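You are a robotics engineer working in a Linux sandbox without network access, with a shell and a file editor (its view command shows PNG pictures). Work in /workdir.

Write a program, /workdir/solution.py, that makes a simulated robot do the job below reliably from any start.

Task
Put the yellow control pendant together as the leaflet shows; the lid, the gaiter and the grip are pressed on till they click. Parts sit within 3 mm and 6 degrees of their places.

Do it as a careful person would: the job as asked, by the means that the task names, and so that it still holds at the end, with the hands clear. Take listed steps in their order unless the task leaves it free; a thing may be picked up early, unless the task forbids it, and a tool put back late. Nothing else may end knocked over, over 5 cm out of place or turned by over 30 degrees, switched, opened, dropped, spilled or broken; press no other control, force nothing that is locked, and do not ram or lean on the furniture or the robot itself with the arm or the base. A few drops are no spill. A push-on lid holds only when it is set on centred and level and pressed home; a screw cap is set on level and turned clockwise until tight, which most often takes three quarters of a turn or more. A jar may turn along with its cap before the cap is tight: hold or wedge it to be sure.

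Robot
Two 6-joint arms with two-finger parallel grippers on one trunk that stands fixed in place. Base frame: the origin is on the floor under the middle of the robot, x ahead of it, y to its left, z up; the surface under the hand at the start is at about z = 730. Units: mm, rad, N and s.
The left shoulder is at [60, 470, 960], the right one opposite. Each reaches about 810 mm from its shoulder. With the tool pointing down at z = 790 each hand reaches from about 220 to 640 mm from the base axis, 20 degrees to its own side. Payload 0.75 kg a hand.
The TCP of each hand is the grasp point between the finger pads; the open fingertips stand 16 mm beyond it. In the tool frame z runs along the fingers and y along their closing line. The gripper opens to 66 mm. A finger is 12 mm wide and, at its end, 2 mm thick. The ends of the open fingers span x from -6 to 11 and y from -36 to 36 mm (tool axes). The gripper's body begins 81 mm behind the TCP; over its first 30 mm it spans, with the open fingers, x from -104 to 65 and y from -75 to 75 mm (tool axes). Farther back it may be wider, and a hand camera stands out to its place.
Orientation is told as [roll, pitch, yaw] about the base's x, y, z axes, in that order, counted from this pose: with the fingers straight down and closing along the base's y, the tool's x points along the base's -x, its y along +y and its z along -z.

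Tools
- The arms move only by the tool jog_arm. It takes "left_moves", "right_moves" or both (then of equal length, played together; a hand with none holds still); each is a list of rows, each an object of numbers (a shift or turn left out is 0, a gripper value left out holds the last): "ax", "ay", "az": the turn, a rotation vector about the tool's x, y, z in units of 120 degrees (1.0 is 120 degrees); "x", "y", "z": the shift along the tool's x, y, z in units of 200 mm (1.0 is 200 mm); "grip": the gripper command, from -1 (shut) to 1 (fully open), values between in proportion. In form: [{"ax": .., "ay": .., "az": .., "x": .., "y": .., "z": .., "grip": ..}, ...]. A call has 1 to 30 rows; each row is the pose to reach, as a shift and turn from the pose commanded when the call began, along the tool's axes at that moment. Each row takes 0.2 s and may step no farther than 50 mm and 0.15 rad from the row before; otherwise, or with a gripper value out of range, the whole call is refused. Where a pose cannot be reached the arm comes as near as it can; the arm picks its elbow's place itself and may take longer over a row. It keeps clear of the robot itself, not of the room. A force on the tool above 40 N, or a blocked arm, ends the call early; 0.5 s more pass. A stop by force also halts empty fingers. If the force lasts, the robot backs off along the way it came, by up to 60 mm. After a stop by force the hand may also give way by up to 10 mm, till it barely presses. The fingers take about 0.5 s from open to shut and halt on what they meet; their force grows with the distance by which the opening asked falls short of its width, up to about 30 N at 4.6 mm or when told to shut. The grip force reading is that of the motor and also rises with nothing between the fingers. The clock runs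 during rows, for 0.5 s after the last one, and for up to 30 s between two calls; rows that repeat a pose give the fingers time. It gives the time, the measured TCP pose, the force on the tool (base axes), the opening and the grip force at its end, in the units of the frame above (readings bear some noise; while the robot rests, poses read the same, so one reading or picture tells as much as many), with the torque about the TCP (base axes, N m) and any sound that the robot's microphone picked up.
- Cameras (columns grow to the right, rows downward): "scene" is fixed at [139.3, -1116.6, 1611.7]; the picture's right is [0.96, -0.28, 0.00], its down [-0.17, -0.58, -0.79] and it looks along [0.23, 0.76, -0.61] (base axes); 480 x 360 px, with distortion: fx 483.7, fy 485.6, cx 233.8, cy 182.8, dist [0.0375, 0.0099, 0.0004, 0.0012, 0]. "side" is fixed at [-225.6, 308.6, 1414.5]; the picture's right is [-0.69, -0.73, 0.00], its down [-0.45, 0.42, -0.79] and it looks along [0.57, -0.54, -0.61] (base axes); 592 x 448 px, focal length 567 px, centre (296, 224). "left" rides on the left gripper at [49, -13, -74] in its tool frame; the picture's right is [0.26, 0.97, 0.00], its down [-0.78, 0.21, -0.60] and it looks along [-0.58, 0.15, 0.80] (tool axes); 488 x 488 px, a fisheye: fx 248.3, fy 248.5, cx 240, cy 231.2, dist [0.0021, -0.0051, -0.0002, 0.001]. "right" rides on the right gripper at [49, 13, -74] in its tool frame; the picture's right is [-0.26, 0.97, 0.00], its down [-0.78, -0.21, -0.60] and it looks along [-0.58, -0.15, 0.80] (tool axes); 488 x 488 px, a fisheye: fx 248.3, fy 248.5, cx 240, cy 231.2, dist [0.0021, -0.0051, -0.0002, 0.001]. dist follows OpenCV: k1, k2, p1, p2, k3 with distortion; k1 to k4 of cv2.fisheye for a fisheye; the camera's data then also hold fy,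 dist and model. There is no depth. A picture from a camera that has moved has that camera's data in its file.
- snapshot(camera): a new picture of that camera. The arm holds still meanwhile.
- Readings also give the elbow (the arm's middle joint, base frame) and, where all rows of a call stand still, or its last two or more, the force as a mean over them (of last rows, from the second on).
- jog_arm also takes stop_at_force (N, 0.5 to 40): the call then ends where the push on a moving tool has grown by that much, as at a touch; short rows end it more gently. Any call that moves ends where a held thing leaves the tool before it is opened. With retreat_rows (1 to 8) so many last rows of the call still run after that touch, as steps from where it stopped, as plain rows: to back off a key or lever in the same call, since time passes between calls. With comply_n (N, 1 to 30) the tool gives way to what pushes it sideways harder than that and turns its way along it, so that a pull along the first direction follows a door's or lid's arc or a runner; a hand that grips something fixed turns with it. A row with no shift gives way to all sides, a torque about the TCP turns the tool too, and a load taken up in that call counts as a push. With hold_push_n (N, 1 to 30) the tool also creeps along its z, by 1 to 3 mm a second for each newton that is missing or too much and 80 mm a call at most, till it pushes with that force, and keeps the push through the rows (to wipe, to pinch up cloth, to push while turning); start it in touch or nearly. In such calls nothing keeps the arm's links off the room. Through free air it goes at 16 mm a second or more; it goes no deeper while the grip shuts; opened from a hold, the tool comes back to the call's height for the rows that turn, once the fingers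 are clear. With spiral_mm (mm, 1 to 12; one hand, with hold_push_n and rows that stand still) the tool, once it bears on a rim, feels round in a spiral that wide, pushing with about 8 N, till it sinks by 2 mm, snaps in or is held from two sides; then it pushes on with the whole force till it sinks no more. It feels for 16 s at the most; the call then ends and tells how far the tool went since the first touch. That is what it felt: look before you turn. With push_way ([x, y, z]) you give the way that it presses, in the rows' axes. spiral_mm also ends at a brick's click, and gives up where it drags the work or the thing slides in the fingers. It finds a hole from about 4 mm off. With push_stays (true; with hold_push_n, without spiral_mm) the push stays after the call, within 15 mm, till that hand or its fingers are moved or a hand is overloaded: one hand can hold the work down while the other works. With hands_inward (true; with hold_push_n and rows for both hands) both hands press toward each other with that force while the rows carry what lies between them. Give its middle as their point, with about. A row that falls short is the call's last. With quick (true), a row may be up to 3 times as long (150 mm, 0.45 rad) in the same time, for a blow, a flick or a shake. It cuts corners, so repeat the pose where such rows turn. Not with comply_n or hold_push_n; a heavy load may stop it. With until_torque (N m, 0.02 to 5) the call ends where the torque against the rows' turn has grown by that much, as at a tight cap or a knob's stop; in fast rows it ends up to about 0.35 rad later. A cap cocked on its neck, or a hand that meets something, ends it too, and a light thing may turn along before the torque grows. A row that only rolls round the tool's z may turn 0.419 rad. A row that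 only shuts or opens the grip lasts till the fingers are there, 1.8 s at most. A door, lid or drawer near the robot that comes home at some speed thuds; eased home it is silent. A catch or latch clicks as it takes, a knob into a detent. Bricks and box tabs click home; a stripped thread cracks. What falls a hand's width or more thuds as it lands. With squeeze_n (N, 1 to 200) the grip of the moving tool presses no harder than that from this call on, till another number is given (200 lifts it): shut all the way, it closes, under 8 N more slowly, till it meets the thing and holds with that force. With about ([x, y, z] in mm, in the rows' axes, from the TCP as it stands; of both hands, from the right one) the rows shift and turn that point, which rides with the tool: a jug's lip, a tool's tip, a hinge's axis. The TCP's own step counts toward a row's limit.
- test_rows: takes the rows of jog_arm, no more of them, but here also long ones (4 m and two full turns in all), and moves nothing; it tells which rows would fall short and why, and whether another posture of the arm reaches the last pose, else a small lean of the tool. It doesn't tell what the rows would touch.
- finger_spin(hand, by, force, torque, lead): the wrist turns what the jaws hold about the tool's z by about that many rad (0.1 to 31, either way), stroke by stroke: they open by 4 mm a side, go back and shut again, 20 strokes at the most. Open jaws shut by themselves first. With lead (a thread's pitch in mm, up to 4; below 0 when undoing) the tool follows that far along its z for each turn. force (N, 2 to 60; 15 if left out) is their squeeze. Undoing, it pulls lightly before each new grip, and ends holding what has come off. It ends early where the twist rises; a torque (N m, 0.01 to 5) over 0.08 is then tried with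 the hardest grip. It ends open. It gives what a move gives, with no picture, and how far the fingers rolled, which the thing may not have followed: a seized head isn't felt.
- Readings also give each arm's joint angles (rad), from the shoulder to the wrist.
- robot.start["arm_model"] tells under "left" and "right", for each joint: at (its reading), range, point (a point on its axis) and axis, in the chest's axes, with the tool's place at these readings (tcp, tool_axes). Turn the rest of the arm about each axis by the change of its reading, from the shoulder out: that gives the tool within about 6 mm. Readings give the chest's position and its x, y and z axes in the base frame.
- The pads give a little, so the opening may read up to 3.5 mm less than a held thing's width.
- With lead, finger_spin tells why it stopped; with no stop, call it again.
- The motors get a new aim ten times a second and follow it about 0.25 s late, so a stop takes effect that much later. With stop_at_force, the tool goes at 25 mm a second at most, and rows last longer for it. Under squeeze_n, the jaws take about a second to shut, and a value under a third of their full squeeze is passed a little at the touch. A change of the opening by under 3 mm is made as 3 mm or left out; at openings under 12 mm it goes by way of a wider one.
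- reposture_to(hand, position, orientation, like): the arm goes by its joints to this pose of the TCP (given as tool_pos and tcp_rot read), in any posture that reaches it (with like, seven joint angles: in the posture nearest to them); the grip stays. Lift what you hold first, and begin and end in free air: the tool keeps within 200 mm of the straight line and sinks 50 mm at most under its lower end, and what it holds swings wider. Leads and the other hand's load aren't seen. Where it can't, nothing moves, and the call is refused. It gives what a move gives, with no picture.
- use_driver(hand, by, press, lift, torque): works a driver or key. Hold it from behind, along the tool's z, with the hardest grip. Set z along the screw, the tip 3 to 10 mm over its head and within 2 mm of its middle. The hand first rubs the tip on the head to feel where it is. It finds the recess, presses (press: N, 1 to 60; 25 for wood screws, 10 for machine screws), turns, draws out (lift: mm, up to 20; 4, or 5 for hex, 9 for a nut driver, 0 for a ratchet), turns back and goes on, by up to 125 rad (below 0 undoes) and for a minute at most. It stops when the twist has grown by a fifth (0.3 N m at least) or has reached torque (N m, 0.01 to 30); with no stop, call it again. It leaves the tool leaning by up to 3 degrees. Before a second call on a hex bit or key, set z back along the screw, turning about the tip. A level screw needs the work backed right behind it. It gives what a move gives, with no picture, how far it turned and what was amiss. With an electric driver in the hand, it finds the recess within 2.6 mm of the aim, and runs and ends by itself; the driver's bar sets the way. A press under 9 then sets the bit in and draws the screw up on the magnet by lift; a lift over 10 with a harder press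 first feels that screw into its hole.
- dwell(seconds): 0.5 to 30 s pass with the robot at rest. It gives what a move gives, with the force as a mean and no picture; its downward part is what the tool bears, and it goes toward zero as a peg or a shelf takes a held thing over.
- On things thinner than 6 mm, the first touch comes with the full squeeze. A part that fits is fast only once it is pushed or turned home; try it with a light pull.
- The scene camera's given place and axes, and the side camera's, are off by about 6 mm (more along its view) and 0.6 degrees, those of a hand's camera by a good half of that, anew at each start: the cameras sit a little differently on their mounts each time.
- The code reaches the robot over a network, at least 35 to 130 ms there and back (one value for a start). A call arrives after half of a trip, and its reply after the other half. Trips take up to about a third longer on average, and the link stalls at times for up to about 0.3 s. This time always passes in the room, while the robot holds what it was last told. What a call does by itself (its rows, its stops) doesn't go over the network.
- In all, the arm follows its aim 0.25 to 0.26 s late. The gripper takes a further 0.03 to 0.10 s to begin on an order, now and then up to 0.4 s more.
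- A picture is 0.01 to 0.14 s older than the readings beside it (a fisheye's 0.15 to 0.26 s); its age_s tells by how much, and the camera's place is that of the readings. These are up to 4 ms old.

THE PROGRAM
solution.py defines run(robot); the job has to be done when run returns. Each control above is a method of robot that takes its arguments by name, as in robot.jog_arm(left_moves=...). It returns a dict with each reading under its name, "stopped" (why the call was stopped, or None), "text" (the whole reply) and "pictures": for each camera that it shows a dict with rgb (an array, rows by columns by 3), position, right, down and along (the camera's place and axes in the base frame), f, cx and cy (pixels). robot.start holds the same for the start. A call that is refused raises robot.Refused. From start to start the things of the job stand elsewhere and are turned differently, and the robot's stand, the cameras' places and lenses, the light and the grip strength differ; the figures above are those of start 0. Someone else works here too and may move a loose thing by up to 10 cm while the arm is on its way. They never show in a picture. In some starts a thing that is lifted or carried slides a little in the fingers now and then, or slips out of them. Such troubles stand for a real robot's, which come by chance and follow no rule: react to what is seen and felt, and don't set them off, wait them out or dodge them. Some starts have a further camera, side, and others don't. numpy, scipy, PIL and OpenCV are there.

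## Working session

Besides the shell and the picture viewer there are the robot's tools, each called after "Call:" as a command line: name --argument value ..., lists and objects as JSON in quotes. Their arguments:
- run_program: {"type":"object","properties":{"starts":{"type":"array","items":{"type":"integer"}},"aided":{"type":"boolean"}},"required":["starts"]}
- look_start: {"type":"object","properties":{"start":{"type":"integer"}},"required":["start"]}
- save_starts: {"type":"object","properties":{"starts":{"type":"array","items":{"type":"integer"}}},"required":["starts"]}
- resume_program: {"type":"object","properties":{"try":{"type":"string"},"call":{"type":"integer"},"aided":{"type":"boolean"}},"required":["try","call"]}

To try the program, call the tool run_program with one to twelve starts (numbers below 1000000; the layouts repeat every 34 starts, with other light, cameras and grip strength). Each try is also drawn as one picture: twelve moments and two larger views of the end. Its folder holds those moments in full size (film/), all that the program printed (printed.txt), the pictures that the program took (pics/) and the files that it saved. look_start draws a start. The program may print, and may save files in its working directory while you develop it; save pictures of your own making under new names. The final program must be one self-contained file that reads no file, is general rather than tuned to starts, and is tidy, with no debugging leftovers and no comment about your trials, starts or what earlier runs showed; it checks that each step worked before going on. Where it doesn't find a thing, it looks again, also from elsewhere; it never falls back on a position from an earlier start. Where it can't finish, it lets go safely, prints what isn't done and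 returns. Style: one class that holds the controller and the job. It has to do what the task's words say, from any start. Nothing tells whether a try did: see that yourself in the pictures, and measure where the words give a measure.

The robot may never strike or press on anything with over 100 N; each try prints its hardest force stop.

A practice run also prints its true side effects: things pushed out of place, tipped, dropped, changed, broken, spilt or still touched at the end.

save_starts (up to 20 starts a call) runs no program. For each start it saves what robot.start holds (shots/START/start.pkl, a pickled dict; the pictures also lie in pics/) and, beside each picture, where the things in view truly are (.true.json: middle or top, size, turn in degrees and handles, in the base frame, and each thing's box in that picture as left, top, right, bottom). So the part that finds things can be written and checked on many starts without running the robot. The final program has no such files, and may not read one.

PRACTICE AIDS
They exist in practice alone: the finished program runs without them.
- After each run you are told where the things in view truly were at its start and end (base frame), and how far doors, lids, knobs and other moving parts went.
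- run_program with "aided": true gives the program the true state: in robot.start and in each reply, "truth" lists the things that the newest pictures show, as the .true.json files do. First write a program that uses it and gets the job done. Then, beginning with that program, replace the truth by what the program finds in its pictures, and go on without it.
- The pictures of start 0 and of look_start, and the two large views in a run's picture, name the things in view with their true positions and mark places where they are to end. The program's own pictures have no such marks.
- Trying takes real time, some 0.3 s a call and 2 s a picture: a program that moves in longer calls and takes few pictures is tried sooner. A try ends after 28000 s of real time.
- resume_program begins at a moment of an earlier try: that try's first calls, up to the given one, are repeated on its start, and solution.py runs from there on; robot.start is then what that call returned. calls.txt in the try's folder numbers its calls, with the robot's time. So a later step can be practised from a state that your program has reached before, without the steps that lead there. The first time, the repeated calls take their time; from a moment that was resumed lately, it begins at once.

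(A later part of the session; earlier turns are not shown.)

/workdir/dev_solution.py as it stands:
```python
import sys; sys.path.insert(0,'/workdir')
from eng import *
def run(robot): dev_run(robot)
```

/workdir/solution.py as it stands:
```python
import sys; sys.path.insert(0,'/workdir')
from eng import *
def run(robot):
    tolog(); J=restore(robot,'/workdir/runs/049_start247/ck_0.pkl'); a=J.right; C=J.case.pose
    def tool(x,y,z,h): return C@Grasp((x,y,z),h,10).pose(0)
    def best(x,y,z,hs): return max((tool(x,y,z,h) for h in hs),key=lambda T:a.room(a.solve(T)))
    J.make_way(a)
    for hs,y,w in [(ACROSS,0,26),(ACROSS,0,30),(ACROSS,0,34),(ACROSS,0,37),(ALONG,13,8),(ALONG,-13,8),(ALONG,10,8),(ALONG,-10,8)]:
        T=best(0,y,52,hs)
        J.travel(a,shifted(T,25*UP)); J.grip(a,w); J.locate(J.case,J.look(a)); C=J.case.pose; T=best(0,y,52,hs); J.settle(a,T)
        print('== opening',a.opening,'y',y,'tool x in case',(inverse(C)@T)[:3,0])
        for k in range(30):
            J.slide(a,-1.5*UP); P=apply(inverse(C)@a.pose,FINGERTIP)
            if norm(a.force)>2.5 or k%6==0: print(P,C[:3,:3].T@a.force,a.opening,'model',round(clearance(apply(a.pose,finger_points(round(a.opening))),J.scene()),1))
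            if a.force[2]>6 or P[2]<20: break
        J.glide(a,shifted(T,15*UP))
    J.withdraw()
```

```bash
cd /workdir && python build.py && cat t9.py && timeout 550 python t9.py 2>&1 | tail -40
```

```text
unused arg outer_edges eye
1998 lines; >130: 18 >140: []
from eng import *
import time,sys
T=pickle.load(open('truth_all.pkl','rb'))
class R: pass
def job(s):
    r=R(); r.start=pickle.load(open(f'shots/{s}/start.pkl','rb')); J=PendantJob(r); fill(J,T[s]); J.note=lambda *a:None
    feet = np.vstack([apply(pose, skin(solids, 50)) for solids, pose in J.scene()]); feet = feet[feet[:, 2] < TABLE_HEIGHT + 14, :2]
    J.table = np.percentile(feet,(0,100),0); return J
if __name__=='__main__':
  for s in (map(int,sys.argv[1:]) if sys.argv[1:] else range(34)):
    J=job(s); out=[]; t0=time.time()
    for p in J.parts:
        o=p.kind.name[-4:]
        try:
            for k in range(3):
                pl=J.plan(p); o+=' %s%s%.1f/%d'%(pl.arm.side[0],'w%d,%d:'%(pl.hold.grasp.width,pl.hold.grasp.point[0]) if p.kind is GASKET or not pl.hold.grasp.seats else '',pl.cost,round(np.degrees(lean(pl.hold.pose@frame(axes=TOOL_DOWN)))))
                if not k: c0=pl.cost
                if pl.spot is None: break
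                p.pose=pl.spot; o+='>(%d,%d,%d)'%(*pl.spot[:2,3],np.degrees(heading(pl.spot)))
            if k>1 or pl.cost>1.5 or k and c0>2.5: out.append(o)
        except Trouble as e: out.append(o+' XXX '+str(e)[:10])
        p.pose=p.goal
    print(s,'%.0fs'%(time.time()-t0),' | '.join(out),flush=True)
0 41s sket rw54,70:3.4/36
1 25s 
2 20s mmet r2.9/26 | sket lw3,91:3.4/10>(431,-27,90) rw54,0:1.1/10
3 18s 
4 23s 
5 24s 
6 17s sket rw54,0:1.5/26
7 35s sket lw54,0:3.0/19>(450,15,0) rw54,35:1.7/19
8 26s sket lw54,70:2.5/19>(383,-112,90) rw54,0:0.6/0
9 19s 
10 21s sket lw3,91:3.2/19>(398,-8,74) rw54,0:0.7/10
11 32s sket rw54,70:3.2/36
12 21s 
13 36s ring r2.6/31 | sket lw54,0:3.0/19>(404,107,90) rw54,70:1.9/19
14 56s sket lw54,70:3.5/31>(334,-202,90) rw54,0:0.6/0
15 23s 
16 20s lid r1.6/26
17 17s mmet r2.0/31 | sket lw54,70:3.1/10>(392,-98,149) rw54,0:1.0/19
18 25s sket lw54,0:3.9/19>(437,110,90) rw54,70:2.5/19 | lid r1.6/26
19 28s 
```

```bash
cd /workdir && cat src/e_shapes.py
```

```text
# ---------------------------------------------------------------- the hand and the things

OPEN = 66.0
FINGERTIP = np.array([2.0, 0.0, 15.5])
BLADE = [(8.5, 0.1, 14.8), (-1.2, 0, 14.3), (8.5, 1.7, 14.8), (-1.2, 1.6, 14.3), (-26.6, 7.1, -57), (-26.6, 19, -57),
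         (26.5, 6, -48.3), (18, 22, -32)]
KNUCKLE = [(19 + 8.9 * np.cos(a), y, -51.1 + 8.9 * np.sin(a)) for a in np.arange(12) * np.pi / 6 for y in (8, 26.4)]
ROOT = [(x, y, z) for x in (-17.7, 20) for y in (7.3, 26.4) for z in (-58, -85)]
PAD = [(x, y, z) for x in (-6, 6) for y in (0, 2) for z in (0, 15.5)]
HAND_POINTS = skin([box(BLACK, (-19, 14), (-75, 75), (-111, -74)), box(BLACK, (-30, 30), (-38, 38), (-200, -100)),
                    box(BLACK, (-105, -20), (-23, 23), (-155, -99)), box(BLACK, (20, 64), (-26, 26), (-100, -68))], 10)
STAND_FRONT, STAND_TOP = 177.0, 836.5


@lru_cache(maxsize=None)
def fingers(opening, pieces=(0, 1, 2)):
    """The two fingers in the tool's frame."""
    return [Hull(BLACK, (np.array((BLADE, KNUCKLE, ROOT, PAD)[piece]) + [0, opening / 2, 0]) * [1, side, 1])
            for piece in pieces for side in (-1, 1)]


@lru_cache(maxsize=None)
def finger_points(opening):
    return np.vstack([skin(fingers(opening, (0, 3)), 4), skin(fingers(opening, (1, 2)), 20)])


def walls(colour, outer, inner, zs, x=0.0):
    """A rectangular frame, given by its outer and inner half sizes."""
    return [solid for k in (-1, 1) for solid in (
        box(colour, (x - outer[0], x + outer[0]), (k * inner[1], k * outer[1]), zs),
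        box(colour, (x + k * inner[0], x + k * outer[0]), (-inner[1], inner[1]), zs))]


def case_shape():
    solids = [box(PLATE, (-110, 110), (-48, 48), (0.8, 11.8)), box(YELLOW, (-87.2, 87.2), (-21.3, 21.3), (11.8, 16))]
    for k in (-1, 1):
        solids += [box(YELLOW, (-93.1, 93.1), (k * 21.3, k * 27.1), (11.8, 44)),
                   box(YELLOW, (-88.6, 88.6), (k * 21.3, k * 23), (44, 47.4)),
                   box(YELLOW, (k * 87.2, k * 93.1), (-21.3, 21.3), (11.8, 26)),
                   Round(MIRROR, 3, (16, 41.4), k * POST), Round(STEEL, 2.1, (41.4, 42.4), k * POST)]
        for j in (-1, 1):
            solids += [box(YELLOW, (k * 87.2, k * 93.1), (j * 8.45, j * 21.3), (26, 44)),
                       box(YELLOW, (k * 87.2, k * 88.6), (j * 13.2, j * 21.3), (44, 47.4))]
    return solids


def leaflet_shape():
    """A pale wedge with the yellow drawings of the steps on its face."""
    drawings = [(-153, 197), (-51, 193), (51, 197), (153, 190), (-165, 103), (-52, 110), (50, 125), (140, 105),
                (-165, 28), (-88, 20), (50, 48), (150, 43)]
    return [Hull(TABLE, [(x, y, z) for x in (-210, 210) for y, z in ((-96, 0), (96, 0), (57, 265))]),
            *(Hull(YELLOW, [(x + i, 0.577 * (z + j) - 96 - k, z + j) for i in (-25, 25) for j in (-8, 8) for k in (0, 1)])
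              for x, z in drawings)]


# A place on the table that both hands reach.
RELAY = (300, -30)
POST, KEYS, STICK = 62.0, -25.0, 36.0
LABEL = np.array([(x, -27.1, z) for x in np.linspace(-27, 27, 10) for z in (25, 29, 33)])
TILTS = tuple(np.radians([sign * angle for angle in (0, 10, 19, 26, 31, 36, 41, 47) for sign in (1, -1)][1:]))
# Further tilts, for a part that leans away from the hand.
STEEP = tuple(np.radians([sign * angle for angle in (55, 62, 69) for sign in (1, -1)]))
# Small turns of the hand about its fingertips, which a part follows as the fingers shut.
SKEWS = [frame(FINGERTIP, turn([x, 0, z])) @ frame(-FINGERTIP) for x in (0, 0.1, -0.1, 0.2, -0.2) for z in (0, 0.1, -0.1, 0.2, -0.2)]
SWAYS = (0, 0.15, -0.15, 0.3, -0.3, 0.45, -0.45)
ROUND, ALONG, ACROSS = 24, (0.0, np.pi), (np.pi / 2, -np.pi / 2)
ON_TABLE = (4, 4, 0.6, 0.004, 0.004, 0.12)


@dataclass
class Grasp:
    """The lowest point of a part that the fingertips reach, which way they close on it, and how wide it is there."""
    point: tuple
    heading: float
    width: float
    cost: float = 0.0
    seats: bool = True
    tilts: tuple = TILTS

    def pose(self, tilt):
        """The tool's pose in the part's frame; a tilted finger reaches the point with its lower corner."""
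        side = np.array([5.0 * np.sign(tilt), 0, 0])
        return (frame(self.point, yaw=self.heading - np.pi / 2) @ frame(side * (1 - abs(tilt)), about_y(tilt) @ TOOL_DOWN)
                @ frame(side - FINGERTIP))


@dataclass(eq=False)
class Hold:
    """A grasp at some tilt, with the tool's pose in the part's frame."""
    grasp: Grasp
    pose: np.ndarray
    cost: float


class Fall:
    """A way in which a part may lie: tipped by some degrees about the line along which it is then taken."""

    def __init__(self, degrees, point, heading, width):
        self.angle, self.axis, grasp = np.radians(degrees), about_z(heading)[:, 0], Grasp(point, heading, width, seats=False)
        level = frame(point) @ inverse(self.tipped())
        self.holds = [Hold(grasp, level @ Grasp(-4 * UP, heading + flip, width).pose(tilt), (tilt / 0.6) ** 2)
                      for flip in ALONG for tilt in TILTS]

    def tipped(self, less=0.0):
        return frame(axes=turn((self.angle - less) * self.axis))


@dataclass(eq=False)
class Kind:
    """A kind of thing; it looks the same after a turn by a whole circle divided by its symmetry.

    Heights above its seat: it comes in at arrival, is lined up at hover, meets the work at entry and is let go at drop.
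    """
    name: str
    solids: list
    symmetry: int = 1
    grasps: tuple = ()
    squeeze: float = 15.0
    arrival: float = 0.0
    hover: float = 0.0
    entry: float = 0.0
    drop: float = 0.0
    tolerance: float = 3.2
    clicks: bool = False
    soft: bool = False
    sure: float = 0.3
    rests: tuple = (0,)
    spread: tuple = ON_TABLE
    falls: tuple = ()

    def __post_init__(self):
        self.points = skin(self.solids, 9)
        self.turns = [frame(yaw=2 * np.pi * k / self.symmetry) for k in range(self.symmetry)]
        self.height = max(solid.high[2] for solid in self.solids)
        inner = lifted(grid(self.points.min(0), self.points.max(0), 9).reshape(-1, 2), self.height / 2)
        self.bulk = np.vstack([self.points, inner[Delaunay(self.points[:, :2]).find_simplex(inner[:, :2]) >= 0]])

    def laid(self, tipped):
        """The pose over the table of the part when it is tipped in some way."""
        return shifted(tipped, -apply(tipped, self.points)[:, 2].min() * UP)

    def laid_like(self, pose):
        """Poses over the table, in several directions, in which the part is tipped as it is in some pose."""
        return [self.laid(frame(axes=pose[:3, :3], yaw=k * np.pi / 3)) for k in range(6)]

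    def loose_holds(self, pose, depth):
        """Holds that reach so far past the middle of a small part, from all sides and however it lies; narrow ones are best."""
        holds, floor = [], (self.points @ pose[2, :3]).min()
        for yaw, sway, tilt in product(np.arange(24) * np.pi / 12, SWAYS, TILTS) if np.ptp(self.points, axis=0).max() < 52 else ():
            axes = pose[:3, :3].T @ about_z(yaw) @ turn([sway, 0, 0]) @ about_y(tilt) @ TOOL_DOWN
            points = self.points @ axes
            middle, width = axes @ (points.min(0) + points.max(0)) / 2, np.ptp(points[:, 1])
            tool = frame(middle, axes) @ frame(depth * UP - FINGERTIP)
            if width < OPEN - 8 and (apply(tool, finger_points(round(width + 5))) @ pose[2, :3]).min() > floor + 0.5:
                holds.append(Hold(Grasp(middle, yaw, width, seats=False), tool, width / 3 + tilt ** 2 + 3 * sway ** 2))
        return holds

    def turned_like(self, pose, other):
        """Of the poses that look the same as one, the nearest to another."""
        pose = min((pose @ turn for turn in self.turns), key=lambda same: norm(gap(same, other)[3:]))
        return pose @ frame(yaw=gap(pose, other)[5]) if self.symmetry == ROUND else pose

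    def apart(self, pose, seat):
        """How far the farthest of its points lies beside or above its place in a seat."""
        misses = apply(self.turned_like(pose, seat), self.points) - apply(seat, self.points)
        return np.linalg.norm(np.maximum(misses, [-np.inf, -np.inf, 0]), axis=1).max()


CASE = Kind("case", case_shape(), 2, spread=(3, 3, 1, 0.004, 0.004, 0.03))
GROMMET = Kind(
    "slot grommet",
    [box(BLACK, (-3.4, 3.4), (-8.1, 8.1), (0.6, 17.6)),
     *(box(BLACK, (k * 3.4, k * 7.45), (-12, 12), (0.6, 17.6)) for k in (-1, 1))],
    2, [Grasp((0, 0, 4.5), 0, 15), Grasp((0, 0, 8.5), 0, 15, 0.2), Grasp((0, 0, 4.5), np.pi / 2, 24, 0.6, False)], 20,
    arrival=36, hover=25, entry=18, sure=0.45, falls=[Fall(90, (0, 0, 9), 0, 15), Fall(90, (0, 0, 9), np.pi / 2, 24)])
DAMPER = Kind(
    "damper ring", [Round(RED, 8, (0, 11.7)), Round(BLACK, 3.5, (11.7, 11.75))],
    ROUND, [Grasp((0, 0, 3.5), 0, 16), Grasp((0, 0, 7), 0, 16, 1.0, False)], 5,
    arrival=44, hover=31, entry=26.5, drop=14, soft=True, falls=[Fall(90, (0, 0, 6), 0, 16)])
BOARD = Kind(
    "joystick board",
    [box(GREEN, (-71, 71), (-18, 18), (0, 2.1), [(-POST, 0, 3.8), (POST, 0, 3.8)]),
     box(BLACK, (STICK - 11, STICK + 11), (-10.8, 10.8), (2.1, 14)), Round(MIRROR, 4, (14, 75), STICK),
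     *walls(WHITE, (26.6, 16.5), (23.7, 13.6), (2.1, 6), KEYS), *(Round(GOLD, 5.9, (2.1, 2.3), KEYS + x) for x in (-12, 12))],
    1, [*(Grasp((STICK, 0, 5.5), heading, 22) for heading in ALONG + ACROSS),
        *(Grasp((STICK, 0, 35), k * np.pi / 4, 8, 1.5, False, TILTS + STEEP) for k in range(8))], 30,
    arrival=36, hover=23, entry=14.5, sure=0.25, rests=(5,), spread=(5, 5, 5, 0.16, 0.16, 0.1),
    falls=[Fall(101, (STICK, 0, 26), heading, 8) for heading in ALONG])
KEYPAD = Kind(
    "keypad",
    [box(GREY, (-23.4, 23.4), (-13.4, 13.4), (0.5, 4)), *(Round(GREY, (7.85, 7.55), (4, 27), x) for x in (-12, 12))],
    2, [*(Grasp((12, 0, 15.5), heading, 16) for heading in ACROSS), Grasp((0, 0, 15.5), 0, 40, 0.5, False)], 15,
    arrival=80, hover=7.5, entry=4, sure=0.25, falls=[Fall(102.6, (0, 0, 17), 0, 40)])
GASKET = Kind(
    "gasket", walls(BLUE, (93, 27), (89.2, 23.2), (1, 3.2)),
    2, [*(Grasp((x, 0, 0.5), heading, 54, x / 80) for x in (0, 35, 70) for heading in ACROSS),
        *(Grasp((91.1, 0, 0.5), heading, 3.8, 1.5, False) for heading in ALONG),
        *(Grasp((0, 25.1, 0.5), heading, 3.8, 1.5, False) for heading in ACROSS)], 10,
    arrival=72, hover=72, entry=4, tolerance=2.4, soft=True, sure=0.4, rests=(12, 0), spread=(5, 5, 3, 0.02, 0.02, 0.06))
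LID = Kind(
    "lid",
    [box(YELLOW, (-93, 93), (-27, 27), (6.8, 11), [(KEYS - 12, 0, 9.5), (KEYS + 12, 0, 9.5), (STICK, 0, 11)]),
     Round(YELLOW, 14, (11, 15.5), STICK, bore=11)],
    1, [*(Grasp((x, 0, 6.3), heading, 54, abs(x) / 100) for x in (0, -30, 30) for heading in ACROSS),
        *(Grasp((x, 0, 6.3), heading, 54, 0.7, False) for x in (-60, 60) for heading in ACROSS),
        *(Grasp((STICK, 0, 11.8), k * np.pi / 4, 28, 1.0, False) for k in range(8))], 30,
    arrival=72, hover=13, entry=7, clicks=True)
GAITER = Kind(
    "gaiter",
    [Round(BLACK, 21.9, (0, 2.8)), Round(BLACK, 18.4, (2.8, 7)), Round(BLACK, (18.4, 10.1), (7, 27)), Round(BLACK, 7, (27, 33.8))],
    ROUND, [Grasp((0, 0, 30.3), 0, 14)], 15,
    arrival=62, hover=55, entry=24, clicks=True, sure=0.5, falls=[Fall(115.7, (0, 0, 2), 0, 44)])
COLLAR = Kind(
    "collar", [Round(STEEL, 25.2, (9.2, 9.5), bore=19.6)],
    ROUND, [Grasp((0, 0, 2), 0, 50.5)], 15, arrival=58, hover=24, entry=5, sure=0.35)
GRIP = Kind(
    "grip",
    [Round(RED, (9.4, 12.4), (0, 4)), Round(RED, 12.4, (4, 20)), Round(RED, (12.4, 10.8), (20, 25)), Round(RED, (10.8, 6), (25, 27))],
    ROUND, [Grasp((0, 0, 7.5), 0, 25)], 20, arrival=28, hover=19, entry=15, clicks=True, soft=True, sure=0.55,
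    falls=[Fall(90, (0, 0, 13), 0, 25)])
REST = Kind(
    "board rest", [*(box(WOOD, (x - 7, x + 7), (-75, 75), (0, 12)) for x in (-40, 40)), box(WOOD, (-33, 33), (-12, 12), (0, 4))],
    2, sure=0.22)
LEAFLET = Kind("leaflet", leaflet_shape())
PLAINEST = [CASE, LEAFLET, LID, REST, BOARD, GASKET, GAITER, GRIP, COLLAR, KEYPAD, GROMMET, DAMPER]


class Thing:
    """A thing on the table; a part has its seat in the frame of the thing that takes it."""

    def __init__(self, kind, base=None, seat=(0, 0, 0)):
        self.kind, self.solids, self.base, self.seat, self.pose = kind, list(kind.solids), base, frame(seat), None
        self.lost_at, self.deeper, self.snagged = np.array([*RELAY, TABLE_HEIGHT]), 0.0, False
        self.holds = [Hold(grasp, grasp.pose(tilt), grasp.cost + (tilt / 0.6) ** 2) for grasp in kind.grasps for tilt in grasp.tilts]

    def distrust(self, failed):
        """Make a failed hold less attractive."""
        for hold in self.holds:
            hold.cost += 0.2 * (hold is failed) + 0.3 * (hold.grasp is failed.grasp)

    def lose(self, place):
        self.pose, self.lost_at = None, place[:3, 3]

    def top(self, pose, grasp):
        """How far the part at some pose stands above the point of a grasp."""
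        return apply(pose, self.kind.points)[:, 2].max() - apply(pose, grasp.point)[2]

    @property
    def goal(self):
        return self.base.goal @ self.seat if self.base else self.pose

    @property
    def perches(self):
        """Poses in which it may be caught on the rim of its seat."""
        return [self.goal @ frame((x, y, self.kind.entry)) for x, y in ((0, 0), (-6, 0), (6, 0), (0, -6), (0, 6))]


@dataclass
class Load:
    """A part in a hand: its pose in the tool's frame, its width, its turn in the seat, and the opening when it was last seen."""
    thing: Thing
    pose: np.ndarray
    width: float
    turn: np.ndarray
    seen_at: float = 0.0

    def shape(self, opening):
        """Its solids, squashed between the fingers if it is soft."""
        kind, across = self.thing.kind, self.pose[1, :3]
        loss = 1 - (opening + 0.075 * kind.squeeze) / self.width
        if not kind.soft or loss < 0.03 or self.width < 10:
            return kind.solids
        return [Moved(solid, frame(axes=np.eye(3) - loss * np.outer(across, across))) for solid in kind.solids]


@dataclass
class Plan:
    """How an arm takes a part and sets it down, with the part's turn at both ends; with no spot it goes to its seat."""
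    cost: float
    arm: Arm
    hold: Hold
    margin: float
    first_turn: np.ndarray
    last_turn: np.ndarray
    spot: np.ndarray = None


def cheapest(plans):
    return min(plans, key=lambda plan: plan.cost)


def cramped(spot, kind, scene):
    """The cost of standing a part close to other things."""
    return 2 * max(0, 1 - clearance(apply(spot, kind.points), scene) / 16) ** 2
```

```bash
cd /workdir && cp dev_solution.py solution.py && rm -rf src_b050 && cp -r src src_b050
```

```text
(no output)
```

Call:
run_program --starts '[250,251,252,253,254,255,256,257,258,259,260,261]' --aided true

```text
start 250: the program ran to its end; ended at 1106 s after 648 calls; force stops 0; side effects: none; picture: runs/051_start250/film.png
truly, at the start (base frame, mm): pendant case middle [420.0, -160.0, 754.0], turned -90.0 degrees; slot grommet middle [415.0, -390.0, 739.0], turned -154.0 degrees; damper ring middle [275.0, -230.0, 736.0], turned -44.0 degrees; slot grommet middle [303.0, -357.0, 739.0], turned 94.0 degrees; damper ring middle [350.0, -309.0, 736.0], turned 138.0 degrees; joystick board middle [429.0, 151.0, 777.0], turned 101.0 degrees; rubber keypad middle [527.0, -231.0, 744.0], turned 114.0 degrees; lid gasket middle [516.0, 97.0, 744.0], turned -84.0 degrees; clamp collar middle [284.0, -114.0, 734.0], turned -155.0 degrees; pendant lid middle [271.0, 86.0, 738.0], turned -82.0 degrees; stick gaiter middle [528.0, -74.0, 747.0], turned -27.0 degrees; stick grip middle [377.0, -492.0, 743.0], turned -95.0 degrees; wooden board rest middle [478.0, 93.0, 736.0], turned -84.0 degrees; pendant leaflet middle [696.0, -204.0, 863.0], turned -83.0 degrees
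truly, at the end (base frame, mm): pendant case middle [420.0, -160.0, 754.0], turned -90.0 degrees; slot grommet middle [420.0, -250.0, 765.0], turned -91.0 degrees; damper ring middle [420.0, -98.0, 752.0], turned -33.0 degrees; slot grommet middle [420.0, -70.0, 765.0], turned -90.0 degrees; damper ring middle [420.0, -222.0, 752.0], turned 98.0 degrees; joystick board middle [420.0, -159.0, 795.0], turned -90.0 degrees; rubber keypad middle [420.0, -135.0, 774.0], turned -90.0 degrees; lid gasket middle [420.0, -160.0, 776.0], turned 90.0 degrees; clamp collar middle [420.0, -195.0, 791.0], turned -63.0 degrees; pendant lid middle [420.0, -160.0, 779.0], turned -90.0 degrees; stick gaiter middle [420.0, -195.0, 800.0], turned 37.0 degrees; stick grip middle [420.0, -194.0, 832.0], turned 92.0 degrees; wooden board rest middle [478.0, 94.0, 736.0], turned -84.0 degrees; pendant leaflet middle [696.0, -204.0, 863.0], turned -83.0 degrees
The pendant is put together. cpu 96

start 251: the program ran to its end; ended at 1195 s after 668 calls; force stops 0; side effects: none; picture: runs/051_start251/film.png
truly, at the start (base frame, mm): pendant case middle [520.0, -110.0, 754.0], turned -90.0 degrees; slot grommet middle [578.0, -262.0, 739.0], turned -165.0 degrees; damper ring middle [599.0, -24.0, 736.0], turned 25.0 degrees; slot grommet middle [333.0, -163.0, 739.0], turned -18.0 degrees; damper ring middle [399.0, -289.0, 736.0], turned 44.0 degrees; joystick board middle [452.0, 125.0, 779.0], turned -92.0 degrees; rubber keypad middle [592.0, -310.0, 744.0], turned -4.0 degrees; lid gasket middle [561.0, 142.0, 744.0], turned -90.0 degrees; clamp collar middle [395.0, -203.0, 734.0], turned -10.0 degrees; pendant lid middle [327.0, -9.0, 738.0],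 turned -92.0 degrees; stick gaiter middle [408.0, -423.0, 747.0], turned 1.0 degrees; stick grip middle [397.0, -20.0, 743.0], turned 17.0 degrees; wooden board rest middle [523.0, 142.0, 736.0], turned -90.0 degrees
truly, at the end (base frame, mm): pendant case middle [520.0, -110.0, 754.0], turned -90.0 degrees; slot grommet middle [520.0, -200.0, 765.0], turned -90.0 degrees; slot grommet middle [520.0, -20.0, 765.0], turned 91.0 degrees; damper ring middle [520.0, -48.0, 752.0], turned -30.0 degrees; joystick board middle [520.0, -110.0, 795.0], turned -90.0 degrees; rubber keypad middle [520.0, -85.0, 774.0], turned 90.0 degrees; lid gasket middle [520.0, -110.0, 776.0], turned -90.0 degrees; clamp collar middle [520.0, -145.0, 791.0], turned 59.0 degrees; pendant lid middle [520.0, -110.0, 779.0], turned -90.0 degrees; stick gaiter middle [520.0, -145.0, 800.0], turned -2.0 degrees; stick grip middle [520.0, -145.0, 832.0], turned -67.0 degrees; wooden board rest middle [531.0, 145.0, 736.0], turned -88.0 degrees
[328.0] the damper ring is out of reach
The pendant is put together. cpu 161

start 252: the program ran to its end; ended at 1194 s after 648 calls; force stops 0; side effects: none; picture: runs/051_start252/film.png
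truly, at the start (base frame, mm): pendant case middle [470.0, -160.0, 754.0], turned -90.0 degrees; slot grommet middle [313.0, -188.0, 739.0], turned -31.0 degrees; damper ring middle [468.0, -374.0, 736.0], turned 46.0 degrees; slot grommet middle [321.0, -324.0, 739.0], turned -114.0 degrees; damper ring middle [337.0, -398.0, 736.0], turned 162.0 degrees; joystick board middle [477.0, 116.0, 779.0], turned -97.0 degrees; rubber keypad middle [596.0, -431.0, 744.0], turned 30.0 degrees; lid gasket middle [537.0, 108.0, 744.0], turned -106.0 degrees; clamp collar middle [357.0, -63.0, 734.0], turned 51.0 degrees; pendant lid middle [349.0, 101.0, 738.0], turned -75.0 degrees; stick gaiter middle [574.0, -258.0, 747.0], turned -17.0 degrees; stick grip middle [592.0, -52.0, 743.0], turned -104.0 degrees; wooden board rest middle [500.0, 118.0, 736.0], turned -106.0 degrees
truly, at the end (base frame, mm): pendant case middle [470.0, -160.0, 754.0], turned -90.0 degrees; slot grommet middle [470.0, -70.0, 765.0], turned 89.0 degrees; damper ring middle [470.0, -98.0, 752.0], turned -52.0 degrees; slot grommet middle [470.0, -250.0, 765.0], turned -90.0 degrees; damper ring middle [470.0, -222.0, 752.0], turned -125.0 degrees; joystick board middle [470.0, -160.0, 795.0], turned -90.0 degrees; rubber keypad middle [470.0, -135.0, 774.0], turned 89.0 degrees; lid gasket middle [470.0, -160.0, 776.0], turned -90.0 degrees; clamp collar middle [470.0, -195.0, 791.0], turned 59.0 degrees; pendant lid middle [470.0, -160.0, 779.0], turned -90.0 degrees; stick gaiter middle [470.0, -195.0, 800.0], turned 138.0 degrees; stick grip middle [470.0, -195.0, 832.0], turned 121.0 degrees; wooden board rest middle [501.0, 118.0, 736.0], turned -106.0 degrees
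The pendant is put together. cpu 131

start 253: the program ran to its end; ended at 1391 s after 773 calls; force stops 2, the hardest at 44 N; side effects: none; picture: runs/051_start253/film.png
truly, at the start (base frame, mm): pendant case middle [372.0, -198.0, 754.0], turned -90.0 degrees; slot grommet middle [332.0, -490.0, 739.0], turned -131.0 degrees; damper ring middle [499.0, -418.0, 736.0], turned 19.0 degrees; slot grommet middle [387.0, -375.0, 739.0], turned 78.0 degrees; damper ring middle [226.0, -371.0, 736.0], turned -149.0 degrees; joystick board middle [372.0, 131.0, 777.0], turned 72.0 degrees; rubber keypad middle [355.0, -435.0, 744.0], turned 146.0 degrees; lid gasket middle [435.0, 53.0, 744.0], turned -96.0 degrees; clamp collar middle [256.0, -271.0, 734.0], turned -78.0 degrees; pendant lid middle [214.0, 33.0, 738.0], turned -78.0 degrees; stick gaiter middle [473.0, -236.0, 747.0], turned 159.0 degrees; stick grip middle [233.0, -184.0, 743.0], turned 165.0 degrees; wooden board rest middle [397.0, 57.0, 736.0], turned -96.0 degrees; pendant leaflet middle [642.0, -231.0, 863.0], turned -87.0 degrees
truly, at the end (base frame, mm): pendant case middle [377.0, -197.0, 754.0], turned -92.0 degrees; slot grommet middle [381.0, -107.0, 765.0], turned 87.0 degrees; damper ring middle [380.0, -135.0, 752.0], turned 80.0 degrees; slot grommet middle [373.0, -287.0, 765.0], turned 87.0 degrees; damper ring middle [375.0, -259.0, 752.0], turned 30.0 degrees; joystick board middle [377.0, -196.0, 795.0], turned -93.0 degrees; rubber keypad middle [378.0, -171.0, 774.0], turned 87.0 degrees; lid gasket middle [377.0, -197.0, 776.0], turned 88.0 degrees; clamp collar middle [376.0, -232.0, 791.0], turned -137.0 degrees; pendant lid middle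 [377.0, -197.0, 779.0], turned -92.0 degrees; stick gaiter middle [376.0, -232.0, 800.0], turned 95.0 degrees; stick grip middle [376.0, -231.0, 832.0], turned 162.0 degrees; wooden board rest middle [397.0, 57.0, 736.0], turned -96.0 degrees; pendant leaflet middle [642.0, -231.0, 863.0], turned -87.0 degrees
[754.3] the lid slipped out of the fingers
[836.3] the fingers got no good hold of the lid
[887.5] the lid slipped out of the fingers
[957.7] the case is not where it was
The pendant is put together. cpu 143

start 254: the program ran to its end; ended at 1286 s after 719 calls; force stops 1, the hardest at 42 N; side effects: none; picture: runs/051_start254/film.png
truly, at the start (base frame, mm): pendant case middle [395.0, -117.0, 754.0], turned 91.0 degrees; slot grommet middle [527.0, -130.0, 739.0], turned -88.0 degrees; damper ring middle [446.0, -259.0, 736.0], turned 3.0 degrees; slot grommet middle [274.0, -354.0, 739.0], turned -37.0 degrees; damper ring middle [472.0, -174.0, 736.0], turned -143.0 degrees; joystick board middle [442.0, 205.0, 774.0], turned -117.0 degrees; rubber keypad middle [258.0, -112.0, 744.0], turned -77.0 degrees; lid gasket middle [487.0, 100.0, 744.0], turned -90.0 degrees; clamp collar middle [364.0, -437.0, 734.0], turned -92.0 degrees; pendant lid middle [304.0, 160.0, 738.0], turned 79.0 degrees; stick gaiter middle [605.0, -349.0, 747.0], turned 74.0 degrees; stick grip middle [409.0, -338.0, 743.0], turned 89.0 degrees; wooden board rest middle [449.0, 100.0, 736.0], turned -90.0 degrees; pendant leaflet middle [680.0, -48.0, 863.0], turned -92.0 degrees
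truly, at the end (base frame, mm): pendant case middle [367.0, -70.0, 754.0], turned 91.0 degrees; slot grommet middle [368.0, -160.0, 765.0], turned 93.0 degrees; damper ring middle [368.0, -132.0, 752.0], turned -67.0 degrees; slot grommet middle [365.0, 20.0, 765.0], turned 91.0 degrees; damper ring middle [366.0, -8.0, 752.0], turned 107.0 degrees; joystick board middle [366.0, -70.0, 795.0], turned 91.0 degrees; rubber keypad middle [367.0, -94.0, 774.0], turned 91.0 degrees; lid gasket middle [367.0, -70.0, 776.0], turned -89.0 degrees; clamp collar middle [366.0, -35.0, 791.0], turned 93.0 degrees; pendant lid middle [367.0, -70.0, 779.0], turned 91.0 degrees; stick gaiter middle [366.0, -35.0, 800.0], turned -123.0 degrees; stick grip middle [366.0, -35.0, 832.0], turned 164.0 degrees; wooden board rest middle [446.0, 102.0, 736.0], turned -90.0 degrees
[813.0] the gasket lies askew
The pendant is put together. cpu 98

start 255: the program ran to its end; ended at 1195 s after 668 calls; force stops 0; side effects: none; picture: runs/051_start255/film.png
truly, at the start (base frame, mm): pendant case middle [544.0, -108.0, 754.0], turned -90.0 degrees; slot grommet middle [332.0, -157.0, 739.0], turned -62.0 degrees; damper ring middle [539.0, -257.0, 736.0], turned -129.0 degrees; slot grommet middle [380.0, -354.0, 739.0], turned -17.0 degrees; damper ring middle [503.0, -274.0, 736.0], turned 100.0 degrees; joystick board middle [466.0, 113.0, 779.0], turned 96.0 degrees; rubber keypad middle [441.0, -351.0, 744.0], turned -90.0 degrees; lid gasket middle [558.0, 140.0, 744.0], turned -80.0 degrees; clamp collar middle [417.0, -193.0, 734.0], turned 70.0 degrees; pendant lid middle [328.0, 76.0, 738.0], turned -93.0 degrees; stick gaiter middle [329.0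, -212.0, 747.0], turned 98.0 degrees; stick grip middle [405.0, -10.0, 743.0], turned -158.0 degrees; wooden board rest middle [521.0, 133.0, 736.0], turned -80.0 degrees
truly, at the end (base frame, mm): pendant case middle [544.0, -108.0, 754.0], turned -90.0 degrees; slot grommet middle [544.0, -18.0, 765.0], turned 90.0 degrees; damper ring middle [543.0, -170.0, 752.0], turned -81.0 degrees; damper ring middle [544.0, -45.0, 752.0], turned 39.0 degrees; joystick board middle [544.0, -108.0, 795.0], turned -90.0 degrees; rubber keypad middle [544.0, -83.0, 774.0], turned 90.0 degrees; lid gasket middle [543.0, -108.0, 776.0], turned 90.0 degrees; clamp collar middle [543.0, -143.0, 792.0], turned 169.0 degrees; pendant lid middle [544.0, -108.0, 779.0], turned -90.0 degrees; stick gaiter middle [544.0, -143.0, 801.0], turned -33.0 degrees; stick grip middle [543.0, -143.0, 832.0], turned 158.0 degrees; wooden board rest middle [521.0, 134.0, 736.0], turned -80.0 degrees
The pendant is put together. cpu 97

start 256: the program ran to its end; ended at 1087 s after 624 calls; force stops 0; side effects: none; picture: runs/051_start256/film.png
truly, at the start (base frame, mm): pendant case middle [496.0, -108.0, 754.0], turned -89.0 degrees; slot grommet middle [357.0, -295.0, 739.0], turned 144.0 degrees; damper ring middle [553.0, -350.0, 736.0], turned 38.0 degrees; slot grommet middle [515.0, -350.0, 739.0], turned -9.0 degrees; damper ring middle [543.0, -398.0, 736.0], turned -91.0 degrees; joystick board middle [520.0, 148.0, 779.0], turned -77.0 degrees; rubber keypad middle [433.0, -292.0, 744.0], turned -36.0 degrees; lid gasket middle [601.0, 166.0, 744.0], turned -77.0 degrees; clamp collar middle [373.0, -186.0, 734.0], turned 31.0 degrees; pendant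 lid middle [368.0, 119.0, 738.0], turned -90.0 degrees; stick gaiter middle [604.0, -291.0, 747.0], turned 31.0 degrees; stick grip middle [587.0, -184.0, 743.0], turned 4.0 degrees; wooden board rest middle [564.0, 158.0, 736.0], turned -77.0 degrees
truly, at the end (base frame, mm): pendant case middle [496.0, -108.0, 754.0], turned -89.0 degrees; slot grommet middle [498.0, -198.0, 765.0], turned -89.0 degrees; damper ring middle [498.0, -170.0, 752.0], turned 104.0 degrees; slot grommet middle [494.0, -18.0, 765.0], turned -89.0 degrees; joystick board middle [496.0, -108.0, 795.0], turned -89.0 degrees; rubber keypad middle [496.0, -83.0, 774.0], turned 91.0 degrees; lid gasket middle [496.0, -108.0, 776.0], turned -89.0 degrees; clamp collar middle [496.0, -143.0, 791.0], turned 32.0 degrees; pendant lid middle [496.0, -108.0, 779.0], turned -89.0 degrees; stick gaiter middle [497.0, -143.0, 800.0], turned 1.0 degrees; stick grip middle [497.0, -143.0, 832.0], turned -86.0 degrees; wooden board rest middle [564.0, 158.0, 736.0], turned -77.0 degrees
The pendant is put together. cpu 94

start 257: the program ran to its end; ended at 1168 s after 676 calls; force stops 1, the hardest at 53 N; side effects: none; picture: runs/051_start257/film.png
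truly, at the start (base frame, mm): pendant case middle [413.0, -110.0, 754.0], turned 117.0 degrees; slot grommet middle [277.0, -243.0, 739.0], turned 79.0 degrees; damper ring middle [459.0, -265.0, 736.0], turned 158.0 degrees; slot grommet middle [226.0, -153.0, 739.0], turned -12.0 degrees; damper ring middle [262.0, -299.0, 736.0], turned -157.0 degrees; joystick board middle [382.0, 147.0, 779.0], turned -82.0 degrees; rubber keypad middle [344.0, -315.0, 744.0], turned -170.0 degrees; lid gasket middle [464.0, 159.0, 744.0], turned -82.0 degrees; clamp collar middle [196.0, -58.0, 734.0], turned 42.0 degrees; pendant lid middle [233.0, 175.0, 738.0], turned -117.0 degrees; stick gaiter middle [354.0, -446.0, 747.0], turned 170.0 degrees; stick grip middle [217.0, -329.0, 743.0], turned 78.0 degrees; wooden board rest middle [427.0, 154.0, 736.0], turned -82.0 degrees; pendant leaflet middle [634.0, -87.0, 863.0], turned -88.0 degrees
truly, at the end (base frame, mm): pendant case middle [413.0, -110.0, 754.0], turned 117.0 degrees; slot grommet middle [454.0, -190.0, 765.0], turned 117.0 degrees; damper ring middle [441.0, -165.0, 752.0], turned -100.0 degrees; slot grommet middle [372.0, -30.0, 765.0], turned 116.0 degrees; damper ring middle [385.0, -54.0, 752.0], turned 75.0 degrees; joystick board middle [413.0, -110.0, 795.0], turned 117.0 degrees; rubber keypad middle [424.0, -132.0, 774.0], turned -63.0 degrees; lid gasket middle [413.0, -110.0, 776.0], turned -63.0 degrees; clamp collar middle [396.0, -79.0, 791.0], turned -154.0 degrees; pendant lid middle [413.0, -110.0, 779.0], turned 117.0 degrees; stick gaiter middle [397.0, -79.0, 800.0], turned -86.0 degrees; stick grip middle [397.0, -78.0, 832.0], turned -63.0 degrees; wooden board rest middle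 [427.0, 154.0, 736.0], turned -82.0 degrees; pendant leaflet middle [634.0, -87.0, 863.0], turned -88.0 degrees
truly, parts that move: stapler arm turns from 0 (shut) to 9 (open) degrees: -0 at the start, -0 to -0 on the way, -0 at the end
[919.8] the fingers got no good hold of the gaiter
The pendant is put together. cpu 113

start 258: the program ran to its end; ended at 1097 s after 640 calls; force stops 0; side effects: none; picture: runs/051_start258/film.png
truly, at the start (base frame, mm): pendant case middle [463.0, -122.0, 754.0], turned -91.0 degrees; slot grommet middle [374.0, -400.0, 739.0], turned 8.0 degrees; damper ring middle [591.0, -35.0, 736.0], turned 111.0 degrees; slot grommet middle [575.0, -241.0, 739.0], turned 70.0 degrees; damper ring middle [543.0, -406.0, 736.0], turned 8.0 degrees; joystick board middle [443.0, 116.0, 779.0], turned -96.0 degrees; rubber keypad middle [282.0, -324.0, 744.0], turned -20.0 degrees; lid gasket middle [533.0, 136.0, 744.0], turned -77.0 degrees; clamp collar middle [588.0, -117.0, 734.0], turned -178.0 degrees; pendant lid middle [363.0, 138.0, 738.0], turned 86.0 degrees; stick gaiter middle [296.0, -165.0, 747.0], turned -8.0 degrees; stick grip middle [361.0, -47.0, 743.0], turned -14.0 degrees; wooden board rest middle [496.0, 127.0, 736.0], turned -77.0 degrees; pendant leaflet middle [747.0, -130.0, 863.0], turned -87.0 degrees
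truly, at the end (base frame, mm): pendant case middle [462.0, -122.0, 754.0], turned -91.0 degrees; slot grommet middle [460.0, -213.0, 765.0], turned 89.0 degrees; damper ring middle [461.0, -184.0, 752.0], turned 37.0 degrees; slot grommet middle [464.0, -32.0, 765.0], turned 88.0 degrees; damper ring middle [464.0, -60.0, 752.0], turned 116.0 degrees; joystick board middle [462.0, -123.0, 795.0], turned -91.0 degrees; rubber keypad middle [463.0, -98.0, 774.0], turned -92.0 degrees; lid gasket middle [462.0, -123.0, 776.0], turned 89.0 degrees; clamp collar middle [461.0, -158.0, 791.0], turned -108.0 degrees; pendant lid middle [462.0, -122.0, 779.0], turned -92.0 degrees; stick gaiter middle [462.0, -157.0, 800.0], turned 68.0 degrees; stick grip middle [461.0, -158.0, 832.0], turned -112.0 degrees; wooden board rest middle [496.0, 128.0, 736.0], turned -77.0 degrees
The pendant is put together. cpu 109

start 259: the program ran to its end; ended at 1013 s after 597 calls; force stops 0; side effects: none; picture: runs/051_start259/film.png
truly, at the start (base frame, mm): pendant case middle [520.0, -110.0, 754.0], turned -90.0 degrees; slot grommet middle [376.0, -104.0, 739.0], turned -94.0 degrees; damper ring middle [620.0, -131.0, 736.0], turned 168.0 degrees; slot grommet middle [500.0, -315.0, 739.0], turned 152.0 degrees; damper ring middle [598.0, -315.0, 736.0], turned 144.0 degrees; joystick board middle [503.0, 126.0, 779.0], turned -106.0 degrees; rubber keypad middle [628.0, -208.0, 744.0], turned -69.0 degrees; lid gasket middle [590.0, 137.0, 744.0], turned -102.0 degrees; clamp collar middle [379.0, -160.0, 734.0], turned -100.0 degrees; pendant lid middle [368.0, 128.0, 738.0], turned -88.0 degrees; stick gaiter middle [530.0, -395.0, 747.0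], turned 179.0 degrees; stick grip middle [489.0, -270.0, 743.0], turned -13.0 degrees; wooden board rest middle [553.0, 145.0, 736.0], turned -102.0 degrees; pendant leaflet middle [796.0, -70.0, 863.0], turned -97.0 degrees
truly, at the end (base frame, mm): pendant case middle [520.0, -110.0, 754.0], turned -90.0 degrees; slot grommet middle [520.0, -20.0, 765.0], turned -91.0 degrees; damper ring middle [520.0, -48.0, 752.0], turned 118.0 degrees; slot grommet middle [520.0, -200.0, 765.0], turned -90.0 degrees; damper ring middle [520.0, -172.0, 752.0], turned 143.0 degrees; joystick board middle [520.0, -110.0, 795.0], turned -90.0 degrees; rubber keypad middle [520.0, -85.0, 774.0], turned 90.0 degrees; lid gasket middle [520.0, -110.0, 776.0], turned -90.0 degrees; clamp collar middle [520.0, -145.0, 791.0], turned 163.0 degrees; pendant lid middle [520.0, -110.0, 779.0], turned -90.0 degrees; stick gaiter middle [520.0, -145.0, 800.0], turned 143.0 degrees; stick grip middle [520.0, -145.0, 832.0], turned -106.0 degrees; wooden board rest middle [553.0, 146.0, 736.0], turned -102.0 degrees
The pendant is put together. cpu 87

start 260: the program ran to its end; ended at 1045 s after 620 calls; force stops 0; side effects: none; picture: runs/051_start260/film.png
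truly, at the start (base frame, mm): pendant case middle [417.0, -125.0, 754.0], turned 89.0 degrees; slot grommet middle [463.0, -297.0, 739.0], turned 90.0 degrees; damper ring middle [512.0, -53.0, 736.0], turned 57.0 degrees; slot grommet middle [535.0, -239.0, 739.0], turned -163.0 degrees; damper ring middle [320.0, -414.0, 736.0], turned 44.0 degrees; joystick board middle [368.0, 46.0, 767.0], turned 174.0 degrees; rubber keypad middle [308.0, -47.0, 744.0], turned 48.0 degrees; lid gasket middle [478.0, 125.0, 744.0], turned -90.0 degrees; clamp collar middle [338.0, -349.0, 734.0], turned 45.0 degrees; pendant lid middle [239.0, 111.0, 738.0], turned -99.0 degrees; stick gaiter middle [449.0, -371.0, 747.0], turned 21.0 degrees; stick grip middle [302.0, -245.0, 743.0], turned -92.0 degrees; wooden board rest middle [440.0, 125.0, 736.0], turned -90.0 degrees; pendant leaflet middle [704.0, -120.0, 863.0], turned -104.0 degrees
truly, at the end (base frame, mm): pendant case middle [417.0, -125.0, 754.0], turned 89.0 degrees; slot grommet middle [415.0, -215.0, 765.0], turned 88.0 degrees; slot grommet middle [419.0, -35.0, 765.0], turned 88.0 degrees; damper ring middle [418.0, -63.0, 752.0], turned 148.0 degrees; joystick board middle [417.0, -125.0, 795.0], turned 89.0 degrees; rubber keypad middle [416.0, -150.0, 774.0], turned 89.0 degrees; lid gasket middle [417.0, -125.0, 776.0], turned -91.0 degrees; clamp collar middle [418.0, -90.0, 791.0], turned 18.0 degrees; pendant lid middle [417.0, -125.0, 779.0], turned 89.0 degrees; stick gaiter middle [418.0, -90.0, 800.0], turned 18.0 degrees; stick grip middle [418.0, -90.0, 832.0], turned -18.0 degrees; wooden board rest middle [440.0, 125.0, 736.0], turned -90.0 degrees; pendant leaflet middle [704.0, -120.0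, 863.0], turned -104.0 degrees
The pendant is put together. cpu 83

start 261: the program ran to its end; ended at 1161 s after 632 calls; force stops 0; side effects: none; picture: runs/051_start261/film.png
truly, at the start (base frame, mm): pendant case middle [402.0, -99.0, 754.0], turned -94.0 degrees; slot grommet middle [566.0, -208.0, 739.0], turned 140.0 degrees; damper ring middle [310.0, -248.0, 736.0], turned -128.0 degrees; slot grommet middle [532.0, -277.0, 739.0], turned 52.0 degrees; damper ring middle [306.0, -418.0, 736.0], turned 41.0 degrees; joystick board middle [453.0, 225.0, 776.0], turned 76.0 degrees; rubber keypad middle [302.0, -365.0, 744.0], turned 18.0 degrees; lid gasket middle [505.0, 142.0, 744.0], turned -95.0 degrees; clamp collar middle [376.0, -278.0, 734.0], turned -61.0 degrees; pendant lid middle [266.0, 26.0, 738.0], turned 86.0 degrees; stick gaiter middle [430.0, -427.0, 747.0], turned -115.0 degrees; stick grip middle [546.0, -26.0, 743.0], turned 12.0 degrees; wooden board rest middle [467.0, 146.0, 736.0], turned -95.0 degrees; pendant leaflet middle [706.0, -163.0, 863.0], turned -93.0 degrees
truly, at the end (base frame, mm): pendant case middle [402.0, -99.0, 754.0], turned -94.0 degrees; slot grommet middle [396.0, -189.0, 765.0], turned -94.0 degrees; damper ring middle [398.0, -160.0, 752.0], turned 34.0 degrees; slot grommet middle [408.0, -8.0, 765.0], turned 86.0 degrees; damper ring middle [406.0, -36.0, 752.0], turned 169.0 degrees; joystick board middle [402.0, -99.0, 795.0], turned -94.0 degrees; rubber keypad middle [403.0, -74.0, 774.0], turned -93.0 degrees; lid gasket middle [402.0, -99.0, 776.0], turned -94.0 degrees; clamp collar middle [399.0, -133.0, 791.0], turned -62.0 degrees; pendant lid middle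 [402.0, -99.0, 779.0], turned -94.0 degrees; stick gaiter middle [400.0, -133.0, 800.0], turned -11.0 degrees; stick grip middle [400.0, -134.0, 832.0], turned 152.0 degrees; wooden board rest middle [468.0, 145.0, 736.0], turned -96.0 degrees; pendant leaflet middle [706.0, -163.0, 863.0], turned -93.0 degrees
The pendant is put together. cpu 116
```

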